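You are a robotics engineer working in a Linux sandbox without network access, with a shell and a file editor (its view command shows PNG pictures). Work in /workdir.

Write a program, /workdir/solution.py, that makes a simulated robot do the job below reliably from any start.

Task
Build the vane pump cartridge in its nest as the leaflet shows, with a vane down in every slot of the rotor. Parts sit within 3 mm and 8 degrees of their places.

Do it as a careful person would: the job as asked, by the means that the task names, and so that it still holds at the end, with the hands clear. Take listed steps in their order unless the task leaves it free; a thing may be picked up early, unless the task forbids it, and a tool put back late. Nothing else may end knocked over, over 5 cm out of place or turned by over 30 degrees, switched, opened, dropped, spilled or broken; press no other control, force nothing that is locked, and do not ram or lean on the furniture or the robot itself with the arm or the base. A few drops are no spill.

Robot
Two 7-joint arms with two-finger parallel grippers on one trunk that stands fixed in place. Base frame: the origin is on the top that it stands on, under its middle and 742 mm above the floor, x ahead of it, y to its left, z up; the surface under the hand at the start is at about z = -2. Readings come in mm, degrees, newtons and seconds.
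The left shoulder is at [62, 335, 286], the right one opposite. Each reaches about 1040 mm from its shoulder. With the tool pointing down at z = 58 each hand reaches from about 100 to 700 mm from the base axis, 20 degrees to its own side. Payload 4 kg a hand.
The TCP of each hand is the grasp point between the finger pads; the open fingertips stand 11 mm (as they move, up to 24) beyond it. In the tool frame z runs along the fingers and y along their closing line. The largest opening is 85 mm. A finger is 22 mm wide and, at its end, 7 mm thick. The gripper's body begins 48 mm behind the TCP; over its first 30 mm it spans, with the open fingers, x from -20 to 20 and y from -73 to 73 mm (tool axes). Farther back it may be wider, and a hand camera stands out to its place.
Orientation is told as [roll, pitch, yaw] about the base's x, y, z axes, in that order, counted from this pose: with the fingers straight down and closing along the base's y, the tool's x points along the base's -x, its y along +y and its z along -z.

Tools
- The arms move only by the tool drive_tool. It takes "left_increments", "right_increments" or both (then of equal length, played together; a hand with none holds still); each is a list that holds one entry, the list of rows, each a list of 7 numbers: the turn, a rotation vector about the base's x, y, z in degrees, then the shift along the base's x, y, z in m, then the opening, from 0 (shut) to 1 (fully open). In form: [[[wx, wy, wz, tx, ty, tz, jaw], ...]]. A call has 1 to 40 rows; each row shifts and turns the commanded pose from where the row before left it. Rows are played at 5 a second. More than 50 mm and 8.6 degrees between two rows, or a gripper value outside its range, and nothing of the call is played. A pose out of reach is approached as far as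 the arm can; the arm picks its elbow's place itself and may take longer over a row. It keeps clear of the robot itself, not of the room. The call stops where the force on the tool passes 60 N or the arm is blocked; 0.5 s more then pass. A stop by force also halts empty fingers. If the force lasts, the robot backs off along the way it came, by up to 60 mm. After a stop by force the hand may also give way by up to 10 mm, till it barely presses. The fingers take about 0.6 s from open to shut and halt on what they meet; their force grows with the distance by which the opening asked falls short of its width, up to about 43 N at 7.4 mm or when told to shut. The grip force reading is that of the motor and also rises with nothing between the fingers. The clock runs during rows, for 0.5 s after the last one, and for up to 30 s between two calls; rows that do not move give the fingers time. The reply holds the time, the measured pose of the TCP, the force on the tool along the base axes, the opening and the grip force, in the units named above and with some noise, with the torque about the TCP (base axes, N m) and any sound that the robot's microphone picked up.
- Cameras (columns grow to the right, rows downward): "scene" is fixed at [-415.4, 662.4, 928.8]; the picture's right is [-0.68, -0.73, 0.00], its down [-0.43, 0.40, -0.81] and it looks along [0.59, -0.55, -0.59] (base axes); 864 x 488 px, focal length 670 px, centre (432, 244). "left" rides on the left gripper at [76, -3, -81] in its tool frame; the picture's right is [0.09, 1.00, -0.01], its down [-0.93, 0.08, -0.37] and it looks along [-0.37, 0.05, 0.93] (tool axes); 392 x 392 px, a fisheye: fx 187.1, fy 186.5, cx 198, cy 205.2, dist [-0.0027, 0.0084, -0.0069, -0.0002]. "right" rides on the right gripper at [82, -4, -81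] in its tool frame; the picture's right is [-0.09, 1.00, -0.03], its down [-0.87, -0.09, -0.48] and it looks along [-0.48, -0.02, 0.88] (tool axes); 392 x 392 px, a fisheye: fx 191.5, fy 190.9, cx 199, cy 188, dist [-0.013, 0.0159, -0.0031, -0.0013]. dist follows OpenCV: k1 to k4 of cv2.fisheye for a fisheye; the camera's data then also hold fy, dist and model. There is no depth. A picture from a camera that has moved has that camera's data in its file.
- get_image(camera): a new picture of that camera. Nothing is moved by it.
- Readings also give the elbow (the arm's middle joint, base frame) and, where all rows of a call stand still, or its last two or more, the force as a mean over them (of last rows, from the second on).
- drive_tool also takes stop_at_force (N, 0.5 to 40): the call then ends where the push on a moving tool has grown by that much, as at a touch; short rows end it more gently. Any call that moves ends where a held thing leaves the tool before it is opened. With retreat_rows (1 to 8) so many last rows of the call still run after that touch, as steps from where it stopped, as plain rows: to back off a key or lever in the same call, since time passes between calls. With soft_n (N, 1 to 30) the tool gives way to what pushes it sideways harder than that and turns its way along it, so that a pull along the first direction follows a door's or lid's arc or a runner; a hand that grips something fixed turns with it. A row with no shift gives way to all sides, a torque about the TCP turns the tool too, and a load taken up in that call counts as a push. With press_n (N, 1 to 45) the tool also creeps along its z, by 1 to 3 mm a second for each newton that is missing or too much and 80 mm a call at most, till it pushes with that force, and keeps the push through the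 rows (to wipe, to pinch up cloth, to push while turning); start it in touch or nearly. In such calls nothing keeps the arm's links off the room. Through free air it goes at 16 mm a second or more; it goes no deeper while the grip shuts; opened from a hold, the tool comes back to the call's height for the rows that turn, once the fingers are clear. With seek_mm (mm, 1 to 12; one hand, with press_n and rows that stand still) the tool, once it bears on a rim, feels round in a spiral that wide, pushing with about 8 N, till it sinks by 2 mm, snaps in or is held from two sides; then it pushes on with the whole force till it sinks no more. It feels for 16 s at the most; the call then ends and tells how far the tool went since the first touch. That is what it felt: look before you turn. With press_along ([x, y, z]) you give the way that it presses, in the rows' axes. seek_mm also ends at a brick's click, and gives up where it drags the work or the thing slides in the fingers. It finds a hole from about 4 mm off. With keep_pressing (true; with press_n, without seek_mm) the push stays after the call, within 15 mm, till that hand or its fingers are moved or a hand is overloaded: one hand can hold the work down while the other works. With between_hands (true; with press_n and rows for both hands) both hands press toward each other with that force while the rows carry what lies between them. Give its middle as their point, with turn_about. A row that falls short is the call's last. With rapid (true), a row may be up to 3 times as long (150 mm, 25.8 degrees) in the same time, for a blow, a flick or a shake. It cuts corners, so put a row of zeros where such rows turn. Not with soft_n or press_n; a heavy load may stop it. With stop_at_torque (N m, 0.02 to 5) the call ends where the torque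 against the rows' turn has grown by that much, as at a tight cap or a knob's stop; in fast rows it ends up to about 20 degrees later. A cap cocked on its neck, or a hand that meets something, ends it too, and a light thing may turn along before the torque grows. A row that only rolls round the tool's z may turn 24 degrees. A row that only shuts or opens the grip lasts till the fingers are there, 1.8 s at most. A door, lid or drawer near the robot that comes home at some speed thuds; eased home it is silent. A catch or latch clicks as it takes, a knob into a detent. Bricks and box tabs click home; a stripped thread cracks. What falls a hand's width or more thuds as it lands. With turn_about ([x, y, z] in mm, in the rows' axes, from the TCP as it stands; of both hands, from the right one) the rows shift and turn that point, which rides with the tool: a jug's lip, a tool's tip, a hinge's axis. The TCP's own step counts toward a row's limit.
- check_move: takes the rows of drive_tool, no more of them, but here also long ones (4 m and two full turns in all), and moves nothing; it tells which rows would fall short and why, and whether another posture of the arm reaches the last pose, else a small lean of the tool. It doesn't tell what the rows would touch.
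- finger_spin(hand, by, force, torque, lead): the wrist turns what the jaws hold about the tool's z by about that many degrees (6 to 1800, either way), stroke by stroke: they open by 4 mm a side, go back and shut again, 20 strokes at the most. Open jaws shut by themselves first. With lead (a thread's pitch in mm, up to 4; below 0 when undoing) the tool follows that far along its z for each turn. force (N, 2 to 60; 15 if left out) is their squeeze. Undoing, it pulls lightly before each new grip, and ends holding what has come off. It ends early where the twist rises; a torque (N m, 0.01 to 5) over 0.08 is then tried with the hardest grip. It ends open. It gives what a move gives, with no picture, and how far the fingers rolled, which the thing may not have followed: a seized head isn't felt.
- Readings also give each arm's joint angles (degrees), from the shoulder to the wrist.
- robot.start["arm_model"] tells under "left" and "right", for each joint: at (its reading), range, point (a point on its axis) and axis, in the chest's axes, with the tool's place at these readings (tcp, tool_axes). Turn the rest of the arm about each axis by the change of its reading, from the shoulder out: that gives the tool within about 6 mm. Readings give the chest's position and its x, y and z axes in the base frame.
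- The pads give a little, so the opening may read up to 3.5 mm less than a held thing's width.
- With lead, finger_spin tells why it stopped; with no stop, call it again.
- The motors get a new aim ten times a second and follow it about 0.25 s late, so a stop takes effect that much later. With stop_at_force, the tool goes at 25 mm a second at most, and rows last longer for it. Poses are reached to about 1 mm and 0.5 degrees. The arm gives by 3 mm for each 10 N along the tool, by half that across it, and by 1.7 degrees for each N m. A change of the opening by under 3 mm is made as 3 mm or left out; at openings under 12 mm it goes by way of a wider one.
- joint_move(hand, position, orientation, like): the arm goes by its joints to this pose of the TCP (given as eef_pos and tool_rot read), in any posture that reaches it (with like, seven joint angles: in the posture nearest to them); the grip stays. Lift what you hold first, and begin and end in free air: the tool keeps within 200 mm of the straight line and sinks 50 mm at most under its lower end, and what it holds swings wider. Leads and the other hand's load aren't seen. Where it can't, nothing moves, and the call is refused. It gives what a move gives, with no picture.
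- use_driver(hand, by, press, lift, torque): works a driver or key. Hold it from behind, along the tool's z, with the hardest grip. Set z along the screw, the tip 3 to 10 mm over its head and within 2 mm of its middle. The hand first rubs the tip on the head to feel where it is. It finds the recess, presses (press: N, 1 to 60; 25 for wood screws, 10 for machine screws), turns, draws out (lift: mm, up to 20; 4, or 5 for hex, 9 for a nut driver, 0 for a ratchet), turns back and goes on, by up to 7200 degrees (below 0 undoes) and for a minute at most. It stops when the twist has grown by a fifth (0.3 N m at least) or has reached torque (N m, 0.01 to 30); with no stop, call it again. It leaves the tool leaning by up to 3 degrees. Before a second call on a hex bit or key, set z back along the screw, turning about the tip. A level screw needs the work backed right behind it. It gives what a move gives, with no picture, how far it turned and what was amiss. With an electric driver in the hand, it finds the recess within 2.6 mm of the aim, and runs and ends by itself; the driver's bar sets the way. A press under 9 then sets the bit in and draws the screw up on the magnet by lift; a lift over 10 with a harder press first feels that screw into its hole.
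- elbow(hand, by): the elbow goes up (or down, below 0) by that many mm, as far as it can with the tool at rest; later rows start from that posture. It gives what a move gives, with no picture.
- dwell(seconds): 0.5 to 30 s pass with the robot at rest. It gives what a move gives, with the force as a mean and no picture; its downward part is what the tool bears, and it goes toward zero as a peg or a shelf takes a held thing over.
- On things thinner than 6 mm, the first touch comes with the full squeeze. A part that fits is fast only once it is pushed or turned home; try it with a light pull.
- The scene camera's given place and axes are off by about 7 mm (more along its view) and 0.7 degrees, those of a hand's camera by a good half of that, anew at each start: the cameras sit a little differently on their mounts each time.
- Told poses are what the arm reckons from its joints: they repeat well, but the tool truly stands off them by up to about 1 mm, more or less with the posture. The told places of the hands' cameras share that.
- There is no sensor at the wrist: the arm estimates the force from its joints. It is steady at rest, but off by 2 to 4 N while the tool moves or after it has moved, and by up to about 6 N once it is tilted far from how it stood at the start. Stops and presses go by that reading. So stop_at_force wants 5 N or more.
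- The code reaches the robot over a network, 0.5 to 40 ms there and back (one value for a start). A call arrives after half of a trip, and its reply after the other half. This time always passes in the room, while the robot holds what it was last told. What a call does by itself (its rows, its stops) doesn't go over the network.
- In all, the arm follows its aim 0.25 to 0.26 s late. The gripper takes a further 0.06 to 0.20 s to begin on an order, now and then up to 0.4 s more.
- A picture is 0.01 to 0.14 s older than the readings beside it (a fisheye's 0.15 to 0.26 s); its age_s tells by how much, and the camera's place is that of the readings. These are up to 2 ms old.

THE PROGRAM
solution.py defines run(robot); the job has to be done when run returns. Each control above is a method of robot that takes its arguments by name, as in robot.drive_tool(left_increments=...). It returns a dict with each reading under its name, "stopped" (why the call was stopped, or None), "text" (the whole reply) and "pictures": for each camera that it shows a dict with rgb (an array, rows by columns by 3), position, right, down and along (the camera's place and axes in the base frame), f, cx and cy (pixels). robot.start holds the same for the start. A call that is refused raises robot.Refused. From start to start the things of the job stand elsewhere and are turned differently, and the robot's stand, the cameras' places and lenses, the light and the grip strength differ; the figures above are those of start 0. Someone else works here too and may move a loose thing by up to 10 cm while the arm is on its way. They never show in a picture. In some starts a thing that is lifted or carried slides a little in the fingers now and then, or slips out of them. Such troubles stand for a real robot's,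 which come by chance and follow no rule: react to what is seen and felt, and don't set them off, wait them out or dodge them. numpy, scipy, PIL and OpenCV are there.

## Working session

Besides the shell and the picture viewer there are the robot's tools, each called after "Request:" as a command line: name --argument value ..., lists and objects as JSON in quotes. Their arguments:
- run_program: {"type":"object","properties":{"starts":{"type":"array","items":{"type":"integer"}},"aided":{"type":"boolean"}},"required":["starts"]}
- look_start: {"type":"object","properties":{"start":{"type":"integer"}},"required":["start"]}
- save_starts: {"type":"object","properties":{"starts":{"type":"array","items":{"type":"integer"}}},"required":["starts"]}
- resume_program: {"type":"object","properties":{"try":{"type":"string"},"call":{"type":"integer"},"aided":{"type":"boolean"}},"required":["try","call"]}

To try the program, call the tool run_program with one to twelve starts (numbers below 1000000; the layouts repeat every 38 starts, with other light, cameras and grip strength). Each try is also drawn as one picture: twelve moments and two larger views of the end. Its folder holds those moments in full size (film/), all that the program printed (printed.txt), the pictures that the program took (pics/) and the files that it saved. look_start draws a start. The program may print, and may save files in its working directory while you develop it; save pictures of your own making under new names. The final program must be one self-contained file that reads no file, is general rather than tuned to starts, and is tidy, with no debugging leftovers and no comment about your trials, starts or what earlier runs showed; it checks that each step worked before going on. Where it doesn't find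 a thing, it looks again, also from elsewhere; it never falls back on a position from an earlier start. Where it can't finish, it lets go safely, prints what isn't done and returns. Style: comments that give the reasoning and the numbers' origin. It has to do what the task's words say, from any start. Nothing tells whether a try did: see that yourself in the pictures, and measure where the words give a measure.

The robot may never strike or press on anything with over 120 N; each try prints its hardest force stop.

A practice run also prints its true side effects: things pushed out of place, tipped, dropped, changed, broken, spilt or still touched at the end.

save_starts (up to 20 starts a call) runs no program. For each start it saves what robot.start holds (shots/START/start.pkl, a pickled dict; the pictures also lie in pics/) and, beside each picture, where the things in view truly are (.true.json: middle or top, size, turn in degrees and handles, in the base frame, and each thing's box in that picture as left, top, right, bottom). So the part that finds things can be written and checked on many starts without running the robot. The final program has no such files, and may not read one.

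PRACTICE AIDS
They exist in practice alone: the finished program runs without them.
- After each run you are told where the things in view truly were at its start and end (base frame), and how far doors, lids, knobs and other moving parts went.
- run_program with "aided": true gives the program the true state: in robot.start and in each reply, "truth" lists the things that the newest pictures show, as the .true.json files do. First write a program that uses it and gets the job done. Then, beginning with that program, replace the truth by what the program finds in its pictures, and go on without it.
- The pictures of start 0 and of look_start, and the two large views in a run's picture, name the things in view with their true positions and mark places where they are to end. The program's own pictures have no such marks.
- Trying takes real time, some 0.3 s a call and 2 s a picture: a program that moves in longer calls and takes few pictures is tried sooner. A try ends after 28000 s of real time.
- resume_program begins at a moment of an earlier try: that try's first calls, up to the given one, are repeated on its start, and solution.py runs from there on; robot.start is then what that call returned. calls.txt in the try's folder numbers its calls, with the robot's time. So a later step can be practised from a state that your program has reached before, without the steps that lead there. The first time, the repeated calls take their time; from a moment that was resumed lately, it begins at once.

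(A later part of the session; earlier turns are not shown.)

```bash
cd /workdir && cat src/p6_bench.py src/p7_grip.py
```

```text
# ---------------------------------------------------------------------------
# The bench: what stands where, and how the arms get round it and look at it
# ---------------------------------------------------------------------------

def outline(half, z, pitch=4.0):
    """Points along the rim of a rectangle, and a few inside it."""
    xs, ys = (np.linspace(-h, h, int(2 * h / pitch) + 2) for h in half)
    return np.concatenate([grid(xs, ys[[0, len(ys) // 2, -1]], z).reshape(-1, 3),
                           grid(xs[[0, -1]], ys, z).reshape(-1, 3)])


def circle(radius, z):
    return radius * heading(np.arange(0, 360, 7.5)) + z * UP


def block_points(size):
    return np.array(list(itertools.product((-0.5, 0, 0.5), repeat=3))) * size


def pin_points():
    """Points on the tops of the shaft, the dowels and the rotor and ring, for a kit of scale 1."""
    dowels = [circle(DOWEL_RADIUS, DOWEL_TOP)[::6] + (x, 0, 0) for x in (-DOWEL_AT, DOWEL_AT)]
    faces = [circle(radius, ROTOR_TOP) for radius in (9, 16, 23, RADIUS)]
    return np.concatenate([circle(SHAFT_RADIUS, SHAFT_TOP)[::3]] + dowels + faces)


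class Bench:
    """Only one arm is over the board at a time; the other one is parked."""

    def __init__(self, robot):
        self.robot = robot
        self.arms = [Arm(robot, side) for side in ("left", "right")]
        self.arm = None
        self.load = None              # what that arm holds
        self.nest, self.scale = None, 1.0
        self.lying = {}               # the poses of the loose round parts, as last seen
        self.vanes = []               # likewise of the loose vanes, the next one to take first
        self.mirages = []             # places where a vane seemed to be but could not be had
        self.lost = None              # the place where a vane went missing
        self.empty = list(range(8))   # the rotor's empty slots
        self.surveys = 0
        self.setbacks = 0

    def on_board(self, x, y, z=0.0):
        return apply(self.nest, np.multiply((x, y, z), self.scale))

    def obstacles(self, but=None):
        """Points on all that stands on or by the board, but for the round part at this pose."""
        fixed = [outline(NEST_HALF, NEST_TOP), pin_points(), circle(RADIUS, 20), circle(RADIUS, 30)]
        fixed += [circle(4.6, 15)[::6] + (x, y, 0) for x, y in BOLTS]
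        fixed += [outline(RACK_HALF, RACK_TOP) + (x, y, 0) for x, y in RACKS]
        if not self.surveys:  # vanes may stand anywhere in or beside the racks
            fixed += [outline(np.add(RACK_HALF, 16), VANE[2]) + (x, y, 0) for x, y in RACKS]
        # The leaflet stands at least 60 mm beyond the parts, and leans away by 35 degrees.
        foot = max([140] + [apply(inverse(self.nest), place[:3, 3])[1] + 60 for place in self.lying.values()])
        leaflet = [grid(np.arange(-450, 350, 20), [foot + 0.7 * z], z - 12)[0] for z in range(0, 281, 20)]
        points = [apply(self.nest, np.concatenate([np.concatenate(fixed) * self.scale] + leaflet))]
        points += [apply(place, circle(part.radius, PART_HEIGHT) * self.scale)
                   for part, place in self.lying.items() if place is not but]
        points += [apply(vane.place, block_points(vane.size * self.scale)) for vane in self.vanes]
        return np.concatenate(points)

    def use(self, arm):
        if self.arm not in (arm, None):
            self.arm.park()
        self.arm = arm
        if arm.nest is not None:
            self.nest, self.scale = arm.nest, arm.scale

    def go(self, target, hold=2):
        """Travel to the target.

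        A steeply leaning hand would sweep a wide circle, so it travels upright. It
        leans by stages, between which the elbow is kept up.
        """
        def stages(tool):
            high = shifted(tool, max(self.nest[2, 3] + 100 - tool[2, 3], 0) * UP)
            return steps_between(high, hand_pose(high[:3, 3], hand_yaw(tool)), 40)[::-2]

        if max(lean_of(self.arm.aim), lean_of(target)) > 30:
            for tool in stages(self.arm.aim)[::-1] + stages(target):
                self.pass_over(tool, 0)
        self.pass_over(target, hold)

    def pass_over(self, target, hold):
        """Go to the target, high enough for the hand and its load to pass over everything."""
        arm, points = self.arm, self.obstacles()
        arm.raise_elbow()
        below = max(fingertip(min(arm.opening, arm.jaw)), self.load.below(target) if self.load else 0)
        # Coming from its parking place, the hand stays high until it is over the board.
        height = max(self.nest[2, 3] + 36 + below, min(arm.aim[2, 3], 220), target[2, 3])
        for tool in arm.way(target, height):
            needed = points[length(points[:, :2] - tool[:2, 3]) < 85, 2].max(initial=0) + 12 + below
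            if tool[2, 3] < needed:
                height = max(height, needed)
        arm.move(*arm.way(target, height), hold=hold)

    def over_board(self, tool):
        """Whether the wrist stays over or by the board; what stands farther off is not known."""
        return over(BOARD, apply(inverse(self.nest) @ tool, -WRIST_BACK * UP) / self.scale, 100)

    def vantage(self, arm, tool):
        """The nearest pose that is in easy reach and keeps the open hand off everything."""
        points = self.obstacles()
        for rise in range(0, 300, 5):
            raised = arm.within_reach(shifted(tool, rise * UP), EASY_REACH)
            if clearance(raised, WIDE, points) > 10:
                break
        return raised

    def look_from(self, tool):
        """A view from about this pose; after each setback from a slightly different one."""
        if self.setbacks:
            tool = shifted(tool, 8 * heading(137.5 * self.setbacks))
        self.arm.jaw = WIDE
        with contextlib.suppress(OutOfReach):  # a view from where it gets to will do
            self.go(self.vantage(self.arm, tool))
        return self.arm.look()

    def overhead(self, point, height, change_arm):
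        """Choose the arm and the pose that put a camera over the point, the TCP so high over the board."""
        options = []
        for arm in self.arms if change_arm else [self.arm]:
            for yaw in hand_yaw(arm.aim) + np.arange(0, 360, 30):
                place = (*point[:2], self.nest[2, 3] + height) + CAMERA_OUT * heading(yaw)
                tool = self.vantage(arm, hand_pose(place, yaw))
                turned = arm.wrist_turn(tool)
                cost = (length(tool[:3, 3] - place) + 0.08 * abs(turned - arm.wrist_turn(arm.aim))
                        + 0.04 * abs(turned) + 45 * (arm is not self.arm))
                if abs(turned) < WRIST_TURN - 20:
                    options.append((cost, arm, tool))
        _, arm, tool = min(options, key=first_of)
        self.use(arm)
        return tool

    def look_down(self, point, height, change_arm=True):
        return self.look_from(self.overhead(point, height, change_arm))

    def look_aslant(self, tool, steps):
        """A view from the first of these steps (x, y in the tool's axes) that there is room for."""
        tools = [nudged(tool, (x, y, 0, 0, 0, 0)) for x, y in steps]
        misses = [length((self.vantage(self.arm, moved) - moved)[:3, 3]) // 15 for moved in tools]
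        return self.look_from(tools[np.argmin(misses)])

    def look_twice(self, point, height, change_arm=True):
        """A view from above and one from the side, which together tell heights."""
        above = self.look_down(point, height, change_arm)
        return [above, self.look_aslant(self.arm.aim, ((65, 0), (0, 65), (0, -65), (-65, 0)))]

    def look_round(self, point, height):
        """Views from three sides and from above."""
        tool = self.overhead(point, height, True)
        return [self.look_from(nudged(tool, (x, y, 0, 0, 0, 0))) for x, y in ((0, 55), (50, 0), (0, -55), (0, 0))]


def track_nest(bench, view):
    """Make sure that the nest is in its place. The board is loose; if it has shifted, follow it."""
    place, share = locate_bolts(view, bench.nest, bench.scale)
    note('nest?', show(inverse(bench.nest) @ place), share)
    if share < 0.55:
        raise Setback("the nest is not to be seen")
    shift = place @ inverse(bench.nest)
    if length((place - bench.nest)[:3, 3]) > 3 or abs(yaw_of(shift)) > 2.5:  # more than the arm errs
        bench.nest = place
        for arm in bench.arms:
            arm.nest = shift @ arm.nest
        bench.lying = {part: shift @ lies for part, lies in bench.lying.items()}
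        bench.vanes = [vane._replace(place=shift @ vane.place) for vane in bench.vanes]


def find_nest(bench):
    """Park the arms and find the nest roughly, in the first pictures or else from farther out."""
    def views():
        cameras = {"scene": None, **{arm.side: arm for arm in bench.arms}}
        yield [View(picture, cameras[name]) for name, picture in bench.robot.start["pictures"].items()]
        yield [View(bench.robot.get_image(camera="scene")["pictures"]["scene"])]
        for (out, bearing), arm in itertools.product(((330, -45), (560, -25), (560, 20)), bench.arms):
            bearing *= np.sign(arm.shoulder[1])
            place = arm.shoulder * (1, 1, 0) + out * heading(bearing) + PARK_HEIGHT * UP
            bench.use(arm)
            arm.move(*arm.way(hand_pose(place, 180 + bearing), PARK_HEIGHT), hold=2)
            yield [arm.look()]

    for arm in bench.arms:
        arm.park()
    found = []
    for batch in views():
        found += map(spot_nest, batch)
        score, bench.nest, bench.scale = max(found, key=first_of)
        note('nest', score, show(bench.nest))
        if score > 0.85:  # other things in the room score up to about 0.8
            break
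    return score > 0.6


def measure_nest(bench, arm):
    """Let the arm measure the bare nest, and with it its own camera."""
    bench.use(arm)
    yaw, views = 180 + arm.bearing(bench.nest[:3, 3]) + wrap(25 * bench.setbacks, 90), []
    for back, aside, arm.jaw in ((0, 0, WIDE), (60, 0, WIDE), (0, 60, WIDE), (-60, 0, WIDE / 2), (0, -60, 0)):
        place = apply(flat_pose(bench.nest[:3, 3], yaw), (CAMERA_OUT + back, aside, 102))
        arm.move(*arm.way(hand_pose(place, yaw), max(arm.aim[2, 3], place[2])), hold=3)
        views.append(arm.look())
    arm.jaw = WIDE
    seat_camera(arm, views)
    score, nest, scale = spot_nest(views[0])
    nest, scale, share = calibrate(arm, views, nest, scale) if score > 0.5 else (None, None, 0)
    note('calibrated', arm.side, score, share, nest[:3, 3], yaw_of(nest), scale * 100)
    if share < 0.7:
        raise Setback(f"the {arm.side} camera does not make out the nest")
    bench.nest, bench.scale = arm.nest, arm.scale = nest, scale
    return True


# ---------------------------------------------------------------------------
# Picking up, lowering and letting go
# ---------------------------------------------------------------------------

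# held: the thing's pose in the tool's frame; seat: where it goes, in the nest's frame.
Grip = namedtuple("Grip", "arm held opening seat")

HOVER = 45.0                   # the straight way down to a grip or a seat
LEANS = (0, 10, -10, 20, -20)  # about the closing line; each 10 degrees bring the wrist 54 mm nearer


class Load(namedtuple("Load", "part held width points")):
    """A thing in the hand. part: None for a vane; points: on its outline, in its own frame."""

    def below(self, tool):
        """How far it hangs under the TCP."""
        return tool[2, 3] - apply(tool @ self.held, self.points)[:, 2].min()


def fingertips_at(point, yaw, lean, opening):
    """The tool's pose that puts the middle of the fingertips at the point."""
    return nudged(hand_pose(point, yaw), (0, 0, 0, 0, lean, 0)) @ pose(-fingertip(opening) * UP)


def choose_grip(bench, place, options, openings, points, least_room=-np.inf):
    """The best of the options (cost, held, seats), with one of openings(held) and the arm for it.

    Room for the fingers counts most, then room to the ends of the arm's reach.
    """
    def slack(arm, tool):
        return min(arm.slack(tool), arm.slack(shifted(tool, 30 * UP)))

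    points = points[length(points - place[:3, 3]) < 300]
    grips = []
    for cost, held, seats in options:
        tool = place @ inverse(held)
        room, opening = max((min(clearance(tool, opening, points), 6) - 0.02 * opening, opening)
                            for opening in openings(held))
        for arm, seat in itertools.product(bench.arms, seats):
            slacks = np.array([slack(arm, tool), slack(arm, bench.nest @ seat @ inverse(held))])
            swing = abs(arm.wrist_turn(tool) - arm.wrist_turn(arm.aim)) if arm is bench.arm else 500
            if slacks.min() > 0 and room > least_room:
                total = (cost - 4 * room - 20 * min(room - 1, 0) + 0.012 * swing
                         + (np.maximum(70 - slacks, 0) ** 2).sum() / 400)
                grips.append((total, room, Grip(arm, held, opening, seat)))
    if not grips:
        raise Setback("no arm reaches it")
    _, room, grip = min(grips, key=first_of)
    note('grip', grip.arm.side, 'room', room, 'open', grip.opening, 'lean', tilt_of(inverse(grip.held) @ pose(axes=DOWN)), grip.held[:3, 3])
    return grip


def pick(bench, place, grip, width, feel=False):
    """Close the fingers on the thing; returns its pose in the tool's frame.

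    With feel, the fingertips first go down onto what it lies on.
    """
    arm, tool = bench.arm, shifted(place @ inverse(grip.held), 3 * feel * UP)
    back = nudged(tool, (0, 0, -22, 0, 0, 0))
    arm.jaw = grip.opening
    bench.go(back, hold=4)
    if arm.play(steps_between(arm.aim, tool, 5), stop_at_force=12) or arm.held_up > 2.5:
        arm.move(back, pace=10)
        raise Setback("the fingers met something on their way down")
    if feel:
        lower(arm, place, grip.held, 3, -5)
        arm.ease()
    arm.set_jaw(0)
    note('picked', arm.opening, width, (inverse(place @ inverse(grip.held)) @ arm.tool)[:3, 3], arm.force)
    if not arm.holds(width):
        arm.set_jaw(grip.opening)
        arm.move(back, pace=10)
        raise Setback("the fingers did not close on it")
    # The fingers centre it along their closing line; otherwise it stays where it stood.
    return shifted(grip.held, (apply(inverse(arm.tool), place[:3, 3]) - grip.held[:3, 3]) * (1, 0, 1))


def lift(bench):
    """Draw the load straight up. If it sticks, ease it round; it must not drag the board along."""
    arm, held = bench.arm, bench.load.held
    start = arm.aim
    for x, y, yaw in ((0, 0, 0), (0, 0, 3), (0, 0, -3), (0, 1, 0), (0, -1, 0), (1, 0, 0), (-1, 0, 0)):
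        arm.move(shifted(start @ held @ flat_pose((x, y, 0), yaw), 14 * UP) @ inverse(held), pace=7)
        if arm.held_up > -4:
            return
    arm.move(start, pace=7)
    let_go(bench)
    raise Setback("it sticks where it stands")


def lower(arm, seat, held, height, lowest, strokes=()):
    """Lower the held thing from `height` to `lowest` over its seat, feeling round when held up.

    The arm serves as a spring: an aim 2 mm under the tool presses with about 6 N.
    A stroke is a list of (x, y, yaw) in the seat's axes. Returns the height reached.
    """
    def at(x=0.0, y=0.0, yaw=0.0):
        return seat @ flat_pose((x, y, height), yaw) @ inverse(held)

    arm.move(at(), pace=5)
    while height + arm.held_up > lowest + 1:
        if arm.held_up < 1.6:
            height = max(height - 2, min(height - 1, lowest))
            arm.move(at())
            note('  h', height, (inverse(at()) @ arm.tool)[:3, 3], arm.force)
            continue
        height += arm.held_up - 2
        for stroke in strokes:
            arm.move(*(at(*step) for step in stroke))
            note('    w', np.array(stroke[-1]), (inverse(at()) @ arm.tool)[:3, 3], arm.force)
            if arm.held_up < 0.9:
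                seat = flat_pose((*(arm.tool @ held)[:2, 3], seat[2, 3]), yaw_of(seat) + stroke[-1][2])
                break
        else:
            break
    return height + arm.held_up


def let_go(bench):
    """Open the fingers a little and draw them up; returns where the load was left."""
    arm, load = bench.arm, bench.load
    place = arm.tool @ load.held
    arm.ease()  # else the arm springs down as the fingers open
    arm.set_jaw(load.width + 9.5)
    bench.load = None
    arm.move(nudged(arm.aim, (0, 0, -24, 0, 0, 0)), pace=10)
    return place


def free_spots(bench, lean, next_tools):
    """Poses of the hand, leaning so far, that rest the load on a free spot of the board, the best first.

    next_tools(place) tells what other poses the hand is to take up there afterwards.
    """
    arm, load, points = bench.arm, bench.load, bench.obstacles()
    options = []
    for spot in apply(bench.nest, grid(np.arange(-240, 241, 30), np.arange(-130, 61, 27)) * bench.scale).reshape(-1, 3):
        room = length((points - spot)[:, :2]).min()
        for swing in range(-150, 181, 30) if room > 40 else ():
            tool = fingertips_at(spot, hand_yaw(arm.aim) + swing, lean, 0)
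            tool[:3, 3] = spot + (tool - tool @ load.held)[:3, 3] * (1, 1, 0) + load.below(tool) * UP
            tools = [tool, hand_pose(tool[:3, 3], hand_yaw(tool)), *next_tools(tool @ load.held)]
            slack = min(map(arm.slack, tools))
            if all(map(bench.over_board, tools)):
                options.append((min(room, 60) + min(slack, 50) + 10 * min(slack, 0) - 0.05 * abs(swing)
                                - 0.04 * (length(spot - bench.nest[:3, 3]) + length(spot - arm.aim[:3, 3])), tools))
    tried = []
    for _, tools in sorted(options, key=first_of, reverse=True):
        if (all(length((tools[0] - other)[:3, 3]) > 60 for other in tried)
                and min(clearance(tool, load.width + 10, points) for tool in tools) > 8):
            tried.append(tools[0])
            yield tools[0]


def set_down(bench, lean, next_tools=lambda place: []):
    """Rest the load on the board, by feel, and let go of it; returns its pose."""
    arm = bench.arm
    for tool in itertools.islice(free_spots(bench, lean, next_tools), 3):
        bench.go(shifted(tool, 30 * UP), hold=0)
        if not arm.play(steps_between(arm.aim, shifted(tool, 9 * UP), 4), stop_at_force=10):
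            lower(arm, pose(), inverse(tool), 7, -6)
            break
    return let_go(bench)


def free_hand(bench):
    """Put down what is left in the hand after a setback, and note where it is, or was lost."""
    arm, load = bench.arm, bench.load
    if load is None:
        return
    arm.set_jaw(0)
    if arm.holds(load.width):
        place = set_down(bench, pitch_of(arm.aim))
    else:
        place, bench.load = arm.tool @ load.held, None
    if load.part:
        bench.lying[load.part] = place
    else:
        bench.lost = place[:3, 3]
```

```bash
cd /workdir && cat src/p8_round.py src/p9_loose.py src/pa_vanes.py src/pb_run.py
```

```text
# ---------------------------------------------------------------------------
# The round parts
# ---------------------------------------------------------------------------

def note_parts(bench, view, part):
    """Note where a view shows this part and the later ones; returns the places suggested for it."""
    parts = PARTS[PARTS.index(part):]
    found = [spot_part(view, other, bench.nest, bench.scale) for other in parts]
    note('spot', [[(round(float(a), 2), b[:2, 3].astype(int).tolist()) for a, b in f] for f in found])
    for other, places in zip(parts, found):
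        if places and (other not in bench.lying or places[0][0] > 0.2):
            bench.lying[other] = places[0][1]
    return [place for _, place in found[0]]


def find_part(bench, part):
    """Search the board for the part and measure it from close by: (pose, views)."""
    def guesses():
        if part in bench.lying:
            yield bench.lying.pop(part)
        for x, y in ((-170, 0), (0, 30), (190, 30), (190, -120), (0, -120), (-220, -120), (-260, 60)):
            yield from note_parts(bench, bench.look_down(bench.on_board(x, y), 160), part)[:2]
        yield bench.nest

    for guess in guesses():
        by_nest = length((guess - bench.nest)[:2, 3]) < 60  # there it may have come to rest on the pins
        heights = np.arange(0, SHAFT_TOP + 1, 8) if by_nest else np.array([0, -BOARD_THICK])
        views = bench.look_twice(guess[:3, 3], 110 if by_nest else 80)
        note_parts(bench, views[0], part)
        place, share = measure_part(views, part, guess[:3, 3], bench.nest[2, 3] + heights * bench.scale,
                                    bench.scale)
        note('measured', part.name, show(place), share)
        if share > 0.7 and is_bronze(views[0], place, part, bench.scale) == part.bronze:
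            return place, views
    raise Setback(f"the {part.name} is nowhere to be seen")


def level(place):
    """A part that stands within the error of measurement of upright, stands upright."""
    if tilt_of(place) > 4:
        return place
    return flat_pose(apply(place, 20 * UP) - 20 * UP, yaw_of(place))


def part_grip(bench, part, place):
    width, options = part.width * bench.scale, []
    for yaw, lean in itertools.product(np.arange(0, 360, 15.0), LEANS):
        # The fingertips' lower corners stay at the same depth, however the hand leans.
        z = (PART_HEIGHT - part.depth) * bench.scale + 11 * np.sin(np.radians(abs(lean)))
        # With the rotor, the fingers have to come down clear of the dowels.
        seats = [flat_pose(part.seat * bench.scale * UP, turned) for turned in range(0, 360, part.symmetry)
                 if part is not ROTOR or abs(wrap(yaw + turned, 180)) <= 45]
        # The camera sees the holes best between the fingers.
        cost = 0.06 * abs(wrap(yaw, part.symmetry)) + 0.4 * abs(lean)
        options.append((cost, inverse(fingertips_at(z * UP, yaw, lean, width)), seats))
    rim = apply(place, circle(part.width / 2, PART_HEIGHT) * bench.scale)
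    return choose_grip(bench, place, options, lambda _: (width + 7, width + 14),
                       np.vstack([bench.obstacles(but=place), rim]))


def take_part(bench, part):
    """Find the part, make sure of it once more from right above, and grip it; returns its seat."""
    place, views = find_part(bench, part)
    place = bench.lying[part] = level(place)
    grip = part_grip(bench, part, place)
    if grip.arm is not bench.arm:
        bench.use(grip.arm)
        views = [bench.look_down(place[:3, 3], 80, change_arm=False)]
    edges, width = part.edges(bench.scale), part.width * bench.scale
    views.append(bench.look_from(nudged(place @ inverse(grip.held), (0, 0, -HOVER, 0, 0, 0))))
    if fit_pose(views[-1:], edges, place, [1, 1, 0.3, 0.3, 0.3, 1], (4, 2, 1.5))[1] < 0.6:
        raise Setback(f"the {part.name} is no longer where it was")
    place = level(fit_pose(views, edges, place, [2, 2, 2, 2, 2, 2], (3, 2, 1.5))[0])
    note('relook', show(place))
    held = pick(bench, place, grip, width)
    bench.load = Load(part, held, width, circle(part.radius * bench.scale, 0))
    lift(bench)
    del bench.lying[part]
    return bench.nest @ grip.seat


def put_in_part(bench, part):
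    seat = take_part(bench, part)
    arm, held = bench.arm, bench.load.held
    v0 = arm.look()  #DEV
    bench.go(shifted(seat, (PUMP_TOP + 4 - part.seat) * bench.scale * UP) @ inverse(held))
    keep('carried', views=[v0, arm.look()], part=part, held=held, scale=bench.scale)
    # Widening half circles, with a twist to and fro for the dowels and the shaft's square.
    strokes = [[(*radius * heading(angle)[:2], radius * np.sin(np.radians(1.5 * angle)))
                for angle in first + np.array([60.0, 120, 180])]
               for radius in (0.8, 1.6, 2.4, 3.2, 4.0) for first in (0, 180)]
    # Within 8 mm of its seat it is on all of its pins.
    if lower(arm, seat, held, (part.meets - part.seat) * bench.scale + 4, 6, strokes) > 8:
        raise Setback(f"the {part.name} does not go onto its pins")
    arm.play(steps_between(arm.aim, shifted(arm.aim, -14 * UP), 2), stop_at_force=15)
    note('pressed', (inverse(seat) @ arm.tool @ held)[:3, 3], arm.force)
    bench.lying[part] = let_go(bench)


def part_is_in(bench, part):
    """Whether the camera shows the part on its seat."""
    views = bench.look_twice(bench.nest[:3, 3], 100, change_arm=False)
    track_nest(bench, views[0])
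    seat, edges = shifted(bench.nest, part.seat * bench.scale * UP), part.edges(bench.scale)
    edges.posts += [np.subtract(pin, (0, 0, 0, part.seat, part.seat)) * bench.scale for pin in PINS]
    place, share = fit_pose(views, edges, seat, [2, 2, 3, 1, 1, 3], (3, 2, 1.5))
    off = inverse(seat) @ place
    note('seated?', part.name, show(off), share)
    keep('seated', views=views, part=part, nest=bench.nest, scale=bench.scale)
    if share > 0.6 and length(off[:3, 3]) < 2.7 and length(turn_vector(off[:3, :3])) < 7:
        bench.lying.pop(part, None)
        return True
    return False


# ---------------------------------------------------------------------------
# Loose vanes: finding them, and standing up those that have fallen
# ---------------------------------------------------------------------------

# A fallen vane is gripped by one end with the hand leaning so far, camera on top. A quarter
# turn about the closing line then stands it up, with the camera still clear of the board.
STEEP = 55.0


def around(point, radius):
    return lambda points: length((points - point)[..., :2]) < radius


def failures_at(bench, place):
    return sum(length(place[:3, 3] - mirage) < 6 for mirage in bench.mirages)


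def on_cartridge(bench, vane):
    return vane.place[2, 3] > bench.on_board(0, 0, ROTOR_TOP - 5)[2]


def vane_at(bench, views, guess):
    """The vane that close views show where one is thought to be, or None."""
    finders, radius = ((standing_vanes, stray_vanes), 14) if guess.size is VANE else ((stray_vanes,), 9)
    for finder in finders:
        found = find_vanes((finder,), views, bench.nest, bench.scale, around(guess.place[:3, 3], radius), 2)
        note('vane', finder.__name__[:5], [(round(float(v.merit), 2), int(v.size[2]), show(v.place).round(1).tolist()) for v in found[:2]])
        if found and found[0].merit > 1:
            return found[0]
    return None


def inspect_vane(bench, guess):
    point = guess.place[:3, 3]
    return vane_at(bench, bench.look_round(point, point[2] - bench.nest[2, 3] + 35), guess)


def note_vanes(bench, views, finders, region):
    """Add the vanes that the views show to the known ones, as far as some are missing."""
    def allowed(points):
        taken = ([around(place[:3, 3], (part.radius + 3) * bench.scale) for part, place in bench.lying.items()]
                 + [around(vane.place[:3, 3], 8) for vane in bench.vanes])
        return region(points) & ~np.any([inside(points) for inside in taken], 0)

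    missing = max(len(bench.empty) - len(bench.vanes), 0)
    found = [vane._replace(merit=vane.merit * 0.8 ** failures_at(bench, vane.place))
             for vane in find_vanes(finders, views, bench.nest, bench.scale, allowed, missing + 8)]
    note('vanes', [(round(float(v.merit), 2), int(v.size[2]), apply(inverse(bench.nest), v.place[:3, 3]).astype(int).tolist()) for v in found[:missing + 4]])
    keep('survey', views=views, nest=bench.nest, scale=bench.scale)
    for guess in sorted(found, key=first_of, reverse=True)[:missing + 4]:
        if guess.merit < 0.6 or len(bench.vanes) >= len(bench.empty):
            break
        vane = guess if guess.merit > 1.7 else inspect_vane(bench, guess)  # from afar, mirages reach 1.5
        if vane and allowed(vane.place[:3, 3]):
            bench.vanes.append(vane)
        else:
            bench.mirages.append(guess.place[:3, 3])
    # One on the cartridge is in the way. Other fallen ones are easier to get at when the racks are empty.
    bench.vanes.sort(key=lambda vane: (not on_cartridge(bench, vane), vane.size is not VANE))


def survey_vanes(bench):
    """Look for the vanes that are still needed: first by the racks, then ever farther round them."""
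    margin = 72 * min(bench.surveys, 5)
    rows = grid(np.arange(105 - margin, 251 + min(margin, 72), 72),
                np.arange(-105 - min(margin, 65), 26 + min(margin, 65), 65))
    views = [bench.look_down(bench.on_board(*spot), 55) for k, row in enumerate(rows) for spot in row[::(-1) ** k]]
    finders = (standing_vanes, stray_vanes) if bench.surveys else (standing_vanes,)
    bench.surveys += 1
    note_vanes(bench, views, finders, around(bench.nest[:3, 3], np.inf))


def seek_lost_vane(bench):
    """A vane that has slipped from the fingers, or was moved, is mostly within a hand's width."""
    point, bench.lost = bench.lost, None
    note_vanes(bench, bench.look_round(point, 70), (standing_vanes, stray_vanes), around(point, 125))


def corner_grips(size, along, lean):
    """A lying block's poses in a leaning hand, either way round.

    The pads' lowest corners touch the ground beside it, so far along from its middle.
    They hold a flat vane, where the whole tips of upright fingers ride up over it.
    """
    corner = np.array([along, 0, -size[2] / 2])
    tool = nudged(fingertips_at(corner, 0, lean, size[1]), (11 * np.sign(lean), 0, 0, 0, 0, 0))
    return [inverse(flat_pose(0, yaw) @ tool) for yaw in (0, 180)]


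def steep_grips(size):
    return corner_grips(size, size[0] / 2 - 4, STEEP)


def fallen_grip(bench, vane):
    """A steep grip if there is room for it; else one from above, by the sides or at worst by the ends."""
    def openings(held):
        return abs(held[1, :3]) @ size + np.array([5, 9])

    size, here = vane.size * bench.scale, [inverse(bench.nest) @ vane.place]
    rim = apply(bench.nest, (outline(BOARD[1], 0) + (*BOARD[0], 0)) * bench.scale)
    points = np.vstack([bench.obstacles(), rim])
    points = points[apply(inverse(vane.place), points)[:, 2] > 2 - size[2] / 2]  # not what it lies on
    if tilt_of(vane.place) < 4 and not failures_at(bench, vane.place) % 2:
        options = [(0, held, here) for held in steep_grips(size) if bench.over_board(vane.place @ inverse(held))]
        with contextlib.suppress(Setback):
            return choose_grip(bench, vane.place, options, openings, points, least_room=2)
    options = []
    for lean, share in itertools.product((12, -12, 25, -25), np.linspace(-1, 1, 5)):
        cost = 3 * abs(share) + 0.1 * abs(lean)
        for extra, yaw, turned in ((0, 0, size), (30, 90, size[[1, 0, 2]])):
            along = 2 * np.sign(lean) + share * max(turned[0] / 2 - 4, 0)
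            options += [(cost + extra, held @ flat_pose(0, yaw), here) for held in corner_grips(turned, along, lean)]
    return choose_grip(bench, vane.place, options, openings, points)


def raise_vane(bench):
    """Stand the next vane up, or else lay it where there is room to do so."""
    vane = update_vane(bench, inspect_vane(bench, bench.vanes[0]))
    if vane.size is VANE:
        return
    grip, size = fallen_grip(bench, vane), vane.size * bench.scale
    width, lean = abs(grip.held[1, :3]) @ size, pitch_of(inverse(grip.held))
    bench.use(grip.arm)
    take_up(bench, Load(None, pick(bench, vane.place, grip, width, feel=True), width, block_points(size)))

    def to_stand_it(place):
        stood = nudged(place, (0, 0, size[0] / 2, 0, -90, 0))
        return [lies @ inverse(steep_grips(size)[0]) for lies in (place, stood)]

    if lean > STEEP - 1:
        place = set_down(bench, STEEP - 90)
        yaw = hand_yaw(bench.arm.aim) + 90 * (vane.size is FLAT)
        bench.vanes.insert(0, Vane(1.0, VANE, flat_pose(place[:3, 3], yaw)))
    else:
        bench.vanes.insert(0, vane._replace(place=set_down(bench, lean, to_stand_it)))


def update_vane(bench, vane):
    if vane is None:
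        raise Setback("no vane is there")
    bench.vanes[0] = vane
    return vane


def take_up(bench, load):
    bench.load = load
    bench.vanes.pop(0)
    lift(bench)


# ---------------------------------------------------------------------------
# Putting the vanes in
# ---------------------------------------------------------------------------

VANE_DEPTHS = (7.0, 5.0)  # how far the fingers reach down a vane; at 5 their backs clear its neighbours
VANE_ASIDE = 3.5          # a vane sits off the pads' middle, so that they clear the shaft
DARK, LIGHT = -0.5, 0.08  # limits of slot_contrast; typical are -1.3 when empty and 0.3 with a vane


def slot_pose(slot, scale):
    """A seated vane's pose in the nest's frame, midway between the slot's root and the ring."""
    angle = SLOT_ANGLES[slot]
    middle = (SLOT_ROOT + bore_radius(angle)) / 2 * heading(angle) + (PLATE_TOP + VANE[2] / 2) * UP
    return flat_pose(middle * scale, angle)


def stood_up(bench, place):
    """A standing vane's pose once the fingers have set it straight; in a rack it may lean."""
    middle, yaw = place[:3, 3].copy(), yaw_of(place)
    on_board = bench.on_board(0, 0, VANE[2] / 2)[2]
    if abs(middle[2] - on_board) < 4.5:
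        if tilt_of(place) > 5:
            middle -= place[:3, 2] * (middle[2] - bench.on_board(0, 0, RACK_TOP - 2)[2])
        if min(length((bench.on_board(*slot) - middle)[:2]) for slot in RACK_SLOTS) < 6:
            yaw -= wrap(yaw - yaw_of(bench.nest) - 90, 180)  # gripped askew, it would jam in the slot
        middle[2] = on_board
    return flat_pose(middle, yaw)


def fingers_clear(seat, held, depth, scale):
    """Whether the fingers can open clear of the pins, with the vane so deep in its slot."""
    tool = shifted(seat, (PART_HEIGHT * scale - depth) * UP) @ inverse(held)
    return min(clearance(tool, opening, pin_points() * scale) for opening in (VANE[1], 12)) > 1.4


def vane_grip(bench, place, slots):
    scale, options = bench.scale, []
    for yaw, side, depth, lean in itertools.product((0, 180), (1, -1), VANE_DEPTHS, LEANS):
        tool = fingertips_at((VANE[2] / 2 * scale - depth) * UP, yaw, lean, VANE[1])
        held = inverse(shifted(tool, side * VANE_ASIDE * np.sign(tool[0, 0]) * tool[:3, 0]))
        seats = [slot_pose(slot, scale) @ flat_pose(0, 90 - 90 * side) for slot in slots]
        options.append((0.4 * abs(lean) + 3 * (VANE_DEPTHS[0] - depth), held,
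                        [seat for seat in seats if fingers_clear(seat, held, 4, scale)]))
    return choose_grip(bench, place, options, lambda _: (9, 13, 18, 24, 30), bench.obstacles())


def measure_vane(bench, grip):
    """Look at the next vane from either side and then from between the fingers."""
    bench.use(grip.arm)
    hover = shifted(stood_up(bench, bench.vanes[0].place) @ inverse(grip.held), 10 * UP)
    level_frame = flat_pose(0, hand_yaw(hover))
    views = [bench.look_from(shifted(hover, apply(level_frame, step)))
             for step in ((55, 55, 0), (55, -55, 0), (0, 0, 0))]
    keep('vane', views=views, guess=bench.vanes[0].place, scale=bench.scale, nest=bench.nest)
    update_vane(bench, vane_at(bench, views, bench.vanes[0]))


def take_vane(bench, slots):
    """Grip the next vane in a way that suits one of the slots; returns its seat in the nest's frame."""
    measured = False
    for _ in range(7):
        if bench.vanes[0].size is not VANE:
            raise_vane(bench)
            measured = False
            continue
        place = stood_up(bench, bench.vanes[0].place)
        grip = vane_grip(bench, place, slots)
        # Errors of the arm cancel out where it has measured the vane in the posture that grips it.
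        swing = hand_yaw(place @ inverse(grip.held)) - hand_yaw(bench.arm.aim)
        if measured and grip.arm is bench.arm and abs(wrap(swing)) < 25:
            break
        measure_vane(bench, grip)
        measured = True
    else:
        raise Setback("the vane's pose remains in doubt")
    size = VANE * bench.scale
    held = pick(bench, place, grip, size[1])
    if tilt_of(bench.vanes[0].place) > 9:  # it was wedged; set straight and let go, it sinks to the rack's floor
        bench.arm.set_jaw(12)
        bench.arm.set_jaw(0)
    take_up(bench, Load(None, held, size[1], block_points(size)))
    return grip.seat


def put_in_vane(bench, _):
    if not bench.vanes:
        survey_vanes(bench)
    if not bench.vanes:
        raise Setback("no loose vane is to be seen")
    known = len(bench.vanes)
    try:
        # The leaflet fills the four slots on its own side first.
        seat = take_vane(bench, [slot for slot in bench.empty if slot // 4 == bench.empty[0] // 4])
    except Setback:
        if len(bench.vanes) == known:  # it was not even taken up, so it is looked for afresh
            bench.lost = bench.vanes.pop(0).place[:3, 3]
            bench.mirages.append(bench.lost)
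        raise
    arm, load, scale = bench.arm, bench.load, bench.scale
    arm.look()  #DEV
    above = shifted(bench.nest @ seat, (SHAFT_TOP + 12 - PLATE_TOP) * scale * UP) @ inverse(load.held)
    camera_to_shaft = (bench.nest - above @ arm.mount)[:3, 3] * (1, 1, 0)
    bench.go(arm.within_reach(shifted(above, 0.85 * camera_to_shaft)))
    view = arm.look()
    track_nest(bench, view)
    rotor = measure_rotor(view, bench.nest, scale)
    slot = int(np.argmax(heading(SLOT_ANGLES) @ seat[:3, 3]))
    if slot_contrast(view, rotor, SLOT_ANGLES[slot], scale) > DARK / 2:
        raise Setback("the slot is not free")
    note('rotor', show(inverse(bench.nest) @ rotor), 'slot', yaw_of(seat))
    keep('rotor', view=view, held=load.held, empty=list(bench.empty), scale=scale, nest=bench.nest, rotor=rotor)
    mouth = PART_HEIGHT * scale
    bench.go(shifted(rotor @ seat, (mouth + 12) * UP) @ inverse(load.held), hold=0)
    # The fingers stop short of the dowels; from there the vane slides home by its own weight.
    depth = 4 + 0.5 * sum(fingers_clear(seat, load.held, deeper, scale) for deeper in np.arange(4.5, 9, 0.5))
    strokes = [[(x, y, 0)] for x, sway in ((0, 1.2), (0, 2), (1, 2), (-1, 2), (2, 2), (-2, 2))
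               for y in (sway, 0, -sway, 0)]
    if lower(arm, rotor @ seat, load.held, mouth + 4, mouth - depth, strokes) > mouth - 0.6 * depth:
        raise Setback("the vane does not go into its slot")
    let_go(bench)
    bench.empty.remove(slot)


def vanes_are_in(bench, count):
    """Whether the camera shows that many vanes down in their slots."""
    if any(on_cartridge(bench, vane) for vane in bench.vanes):
        return False
    above, contrasts = bench.overhead(bench.nest[:3, 3], 90, False), []
    for steps in (((0, 45), (45, 0)), ((0, -45), (-45, 0)), ((0, 0),)):  # the shaft may hide a slot
        view = bench.look_aslant(above, steps)
        track_nest(bench, view)
        rotor = measure_rotor(view, bench.nest, bench.scale)
        contrasts.append([slot_contrast(view, rotor, angle, bench.scale) for angle in SLOT_ANGLES])
        note('slots', np.array(contrasts[-1]))
        keep('after', view=view, scale=bench.scale, nest=bench.nest)
        dark, light = np.min(contrasts, 0) < DARK, np.max(contrasts, 0) > LIGHT
        if (dark | light).all():
            break
    bench.empty = [slot for slot in range(len(dark)) if dark[slot] or (slot in bench.empty and not light[slot])]
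    return len(dark) - len(bench.empty) >= count


# ---------------------------------------------------------------------------
# The job
# ---------------------------------------------------------------------------

ATTEMPTS = 12

# The leaflet's steps, after the base plate, which stands in the nest: (name, do, check, what).
STEPS = ([("the " + part.name, put_in_part, part_is_in, part) for part in (ROTOR, RING)]
         + [(f"vane {count}", put_in_vane, vanes_are_in, count) for count in range(1, 9)]
         + [("the " + COVER.name, put_in_part, part_is_in, COVER)])


def attempt(bench, action, *what):
    """Begin the action with an empty hand; returns its result, or None after a setback."""
    try:
        free_hand(bench)
        if bench.arm and bench.arm.flipped:
            bench.arm.park()
        if bench.lost is not None:
            seek_lost_vane(bench)
        return action(bench, *what)
    except (Setback, bench.robot.Refused) as setback:
        print(f"Setback: {setback}.")
        note('SETBACK', setback)
        bench.setbacks += 1
        return None


def get_ready(bench):
    """Find the nest and let each arm that reaches it measure it; returns whether one did."""
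    if not any(attempt(bench, find_nest) for _ in range(3)):
        return False
    near = [arm for arm in bench.arms if length(bench.nest[:2, 3] - arm.shoulder[:2]) < REACH[1] + 60]
    bench.arms = [arm for arm in near if any(attempt(bench, measure_nest, arm) for _ in range(3))]
    return bool(bench.arms)


def build(bench):
    """Go through the steps in their order; returns the names of those not done."""
    done = 0
    if get_ready(bench):
        for _, put_in, is_in, what in STEPS:
            for _ in range(ATTEMPTS):
                attempt(bench, put_in, what)
                if attempt(bench, is_in, what):
                    break
            else:
                break
            done += 1
    return [step[0] for step in STEPS[done:]]


def withdraw(bench):
    if bench.arm is not None:
        bench.arm.park()
    return True


def run(robot):
    bench = Bench(robot)
    missing = build(bench)
    if not any(attempt(bench, withdraw) for _ in range(3)):
        print("The arm could not be parked.")
    print(f"Not done: {', '.join(missing)}." if missing else "The cartridge is built.")
```

Request:
run_program --starts '[116,118,130,131,133,139]' --aided true

```text
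start 116: the simulator could not run this start; take another

start 118: the program ran to its end; ended at 909 s after 617 calls; force stops 0; side effects: none; picture: runs/023_start118/film.png
truly, at the start (base frame, mm): slotted rotor middle [363.0, 224.0, 21.0], turned -75.0 degrees; cam ring middle [407.0, 59.0, 21.0], turned -113.0 degrees; pump vane middle [236.0, -125.0, 21.0], turned 1.0 degrees; pump vane middle [237.0, -171.0, 21.0], turned -179.0 degrees; pump vane middle [237.0, -216.0, 21.0], turned -179.0 degrees; pump vane middle [214.0, -258.0, 21.0], turned 178.0 degrees; pump vane middle [317.0, -124.0, 21.0], turned -179.0 degrees; pump vane middle [318.0, -170.0, 21.0], turned 1.0 degrees; pump vane middle [318.0, -215.0, 21.0], turned 1.0 degrees; pump vane middle [319.0, -261.0, 21.0], turned -179.0 degrees; top port plate middle [411.0, 139.0, 21.0], turned -25.0 degrees; vane cartridge leaflet middle [585.0, 134.0, 130.0], turned -89.0 degrees; cartridge base plate middle [316.0, -12.0, 38.0], turned -89.0 degrees; vane cartridge kit board middle [271.0, -13.0, 8.0], turned -89.0 degrees; blue works t-shirt middle [693.0, -232.0, 36.0], its own corners (two of the hem, then the upper outer ends) [[638.0, -352.0, -1.0], [670.0, -277.0, -1.0], [760.0, -251.0, -2.0], [565.0, -301.0, -2.0]], the middle of its top edge [714.0, -113.0, -1.0], 14% lying open
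truly, at the end (base frame, mm): slotted rotor middle [316.0, -12.0, 38.0], turned -1.0 degrees; cam ring middle [316.0, -12.0, 38.0], turned -89.0 degrees; pump vane middle [302.0, -18.0, 37.0], turned -158.0 degrees; pump vane middle [302.0, -5.0, 37.0], turned -24.0 degrees; top port plate middle [316.0, -12.0, 62.0], turned 91.0 degrees; grey tray middle [595.0, 590.0, 178.0], turned -89.0 degrees; vane cartridge leaflet middle [585.0, 134.0, 130.0], turned -89.0 degrees; blue works t-shirt middle [693.0, -232.0, 36.0], its own corners (two of the hem, then the upper outer ends) [[638.0, -352.0, -1.0], [670.0, -277.0, -1.0], [760.0, -251.0, -2.0], [565.0, -301.0, -2.0]], the middle of its top edge [714.0, -113.0, -1.0], 14% lying open
Setback: TEST DROP.
Setback: TEST DROP.
Setback: TEST DROP.
The cartridge is built.

start 130: the simulator could not run this start; take another

start 131: the simulator could not run this start; take another

start 133: the simulator could not run this start; take another

start 139: the simulator could not run this start; take another
```

```bash
cd /workdir; ls runs | tail -12; ls runs/023_*; free -m; df -h /workdir | tail -1; du -sh runs; cat runs/023_start116/printed.txt 2>/dev/null | tail
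```

```text
017_start139
018_start130
019_start130
020_start130
021_start130
022_start130
023_start116
023_start118
023_start130
023_start131
023_start133
023_start139
runs/023_start116:
pics
printed.txt
solution.py

runs/023_start118:
calls.txt
film
film.png
notes.txt
pics
printed.txt
rec.pkl
solution.py

runs/023_start130:
pics
printed.txt
solution.py

runs/023_start131:
pics
printed.txt
solution.py

runs/023_start133:
pics
printed.txt
solution.py

runs/023_start139:
pics
printed.txt
solution.py
               total        used        free      shared  buff/cache   available
Mem:            3984         382        3474          13         359        3602
Swap:              0           0           0
/dev/vda        252G  5.6G   76G   7% /
4.1G	runs
Setback: TEST DROP.
Setback: the vane does not go into its slot.
Setback: TEST DROP.
Setback: TEST DROP.
Setback: it sticks where it stands.
```

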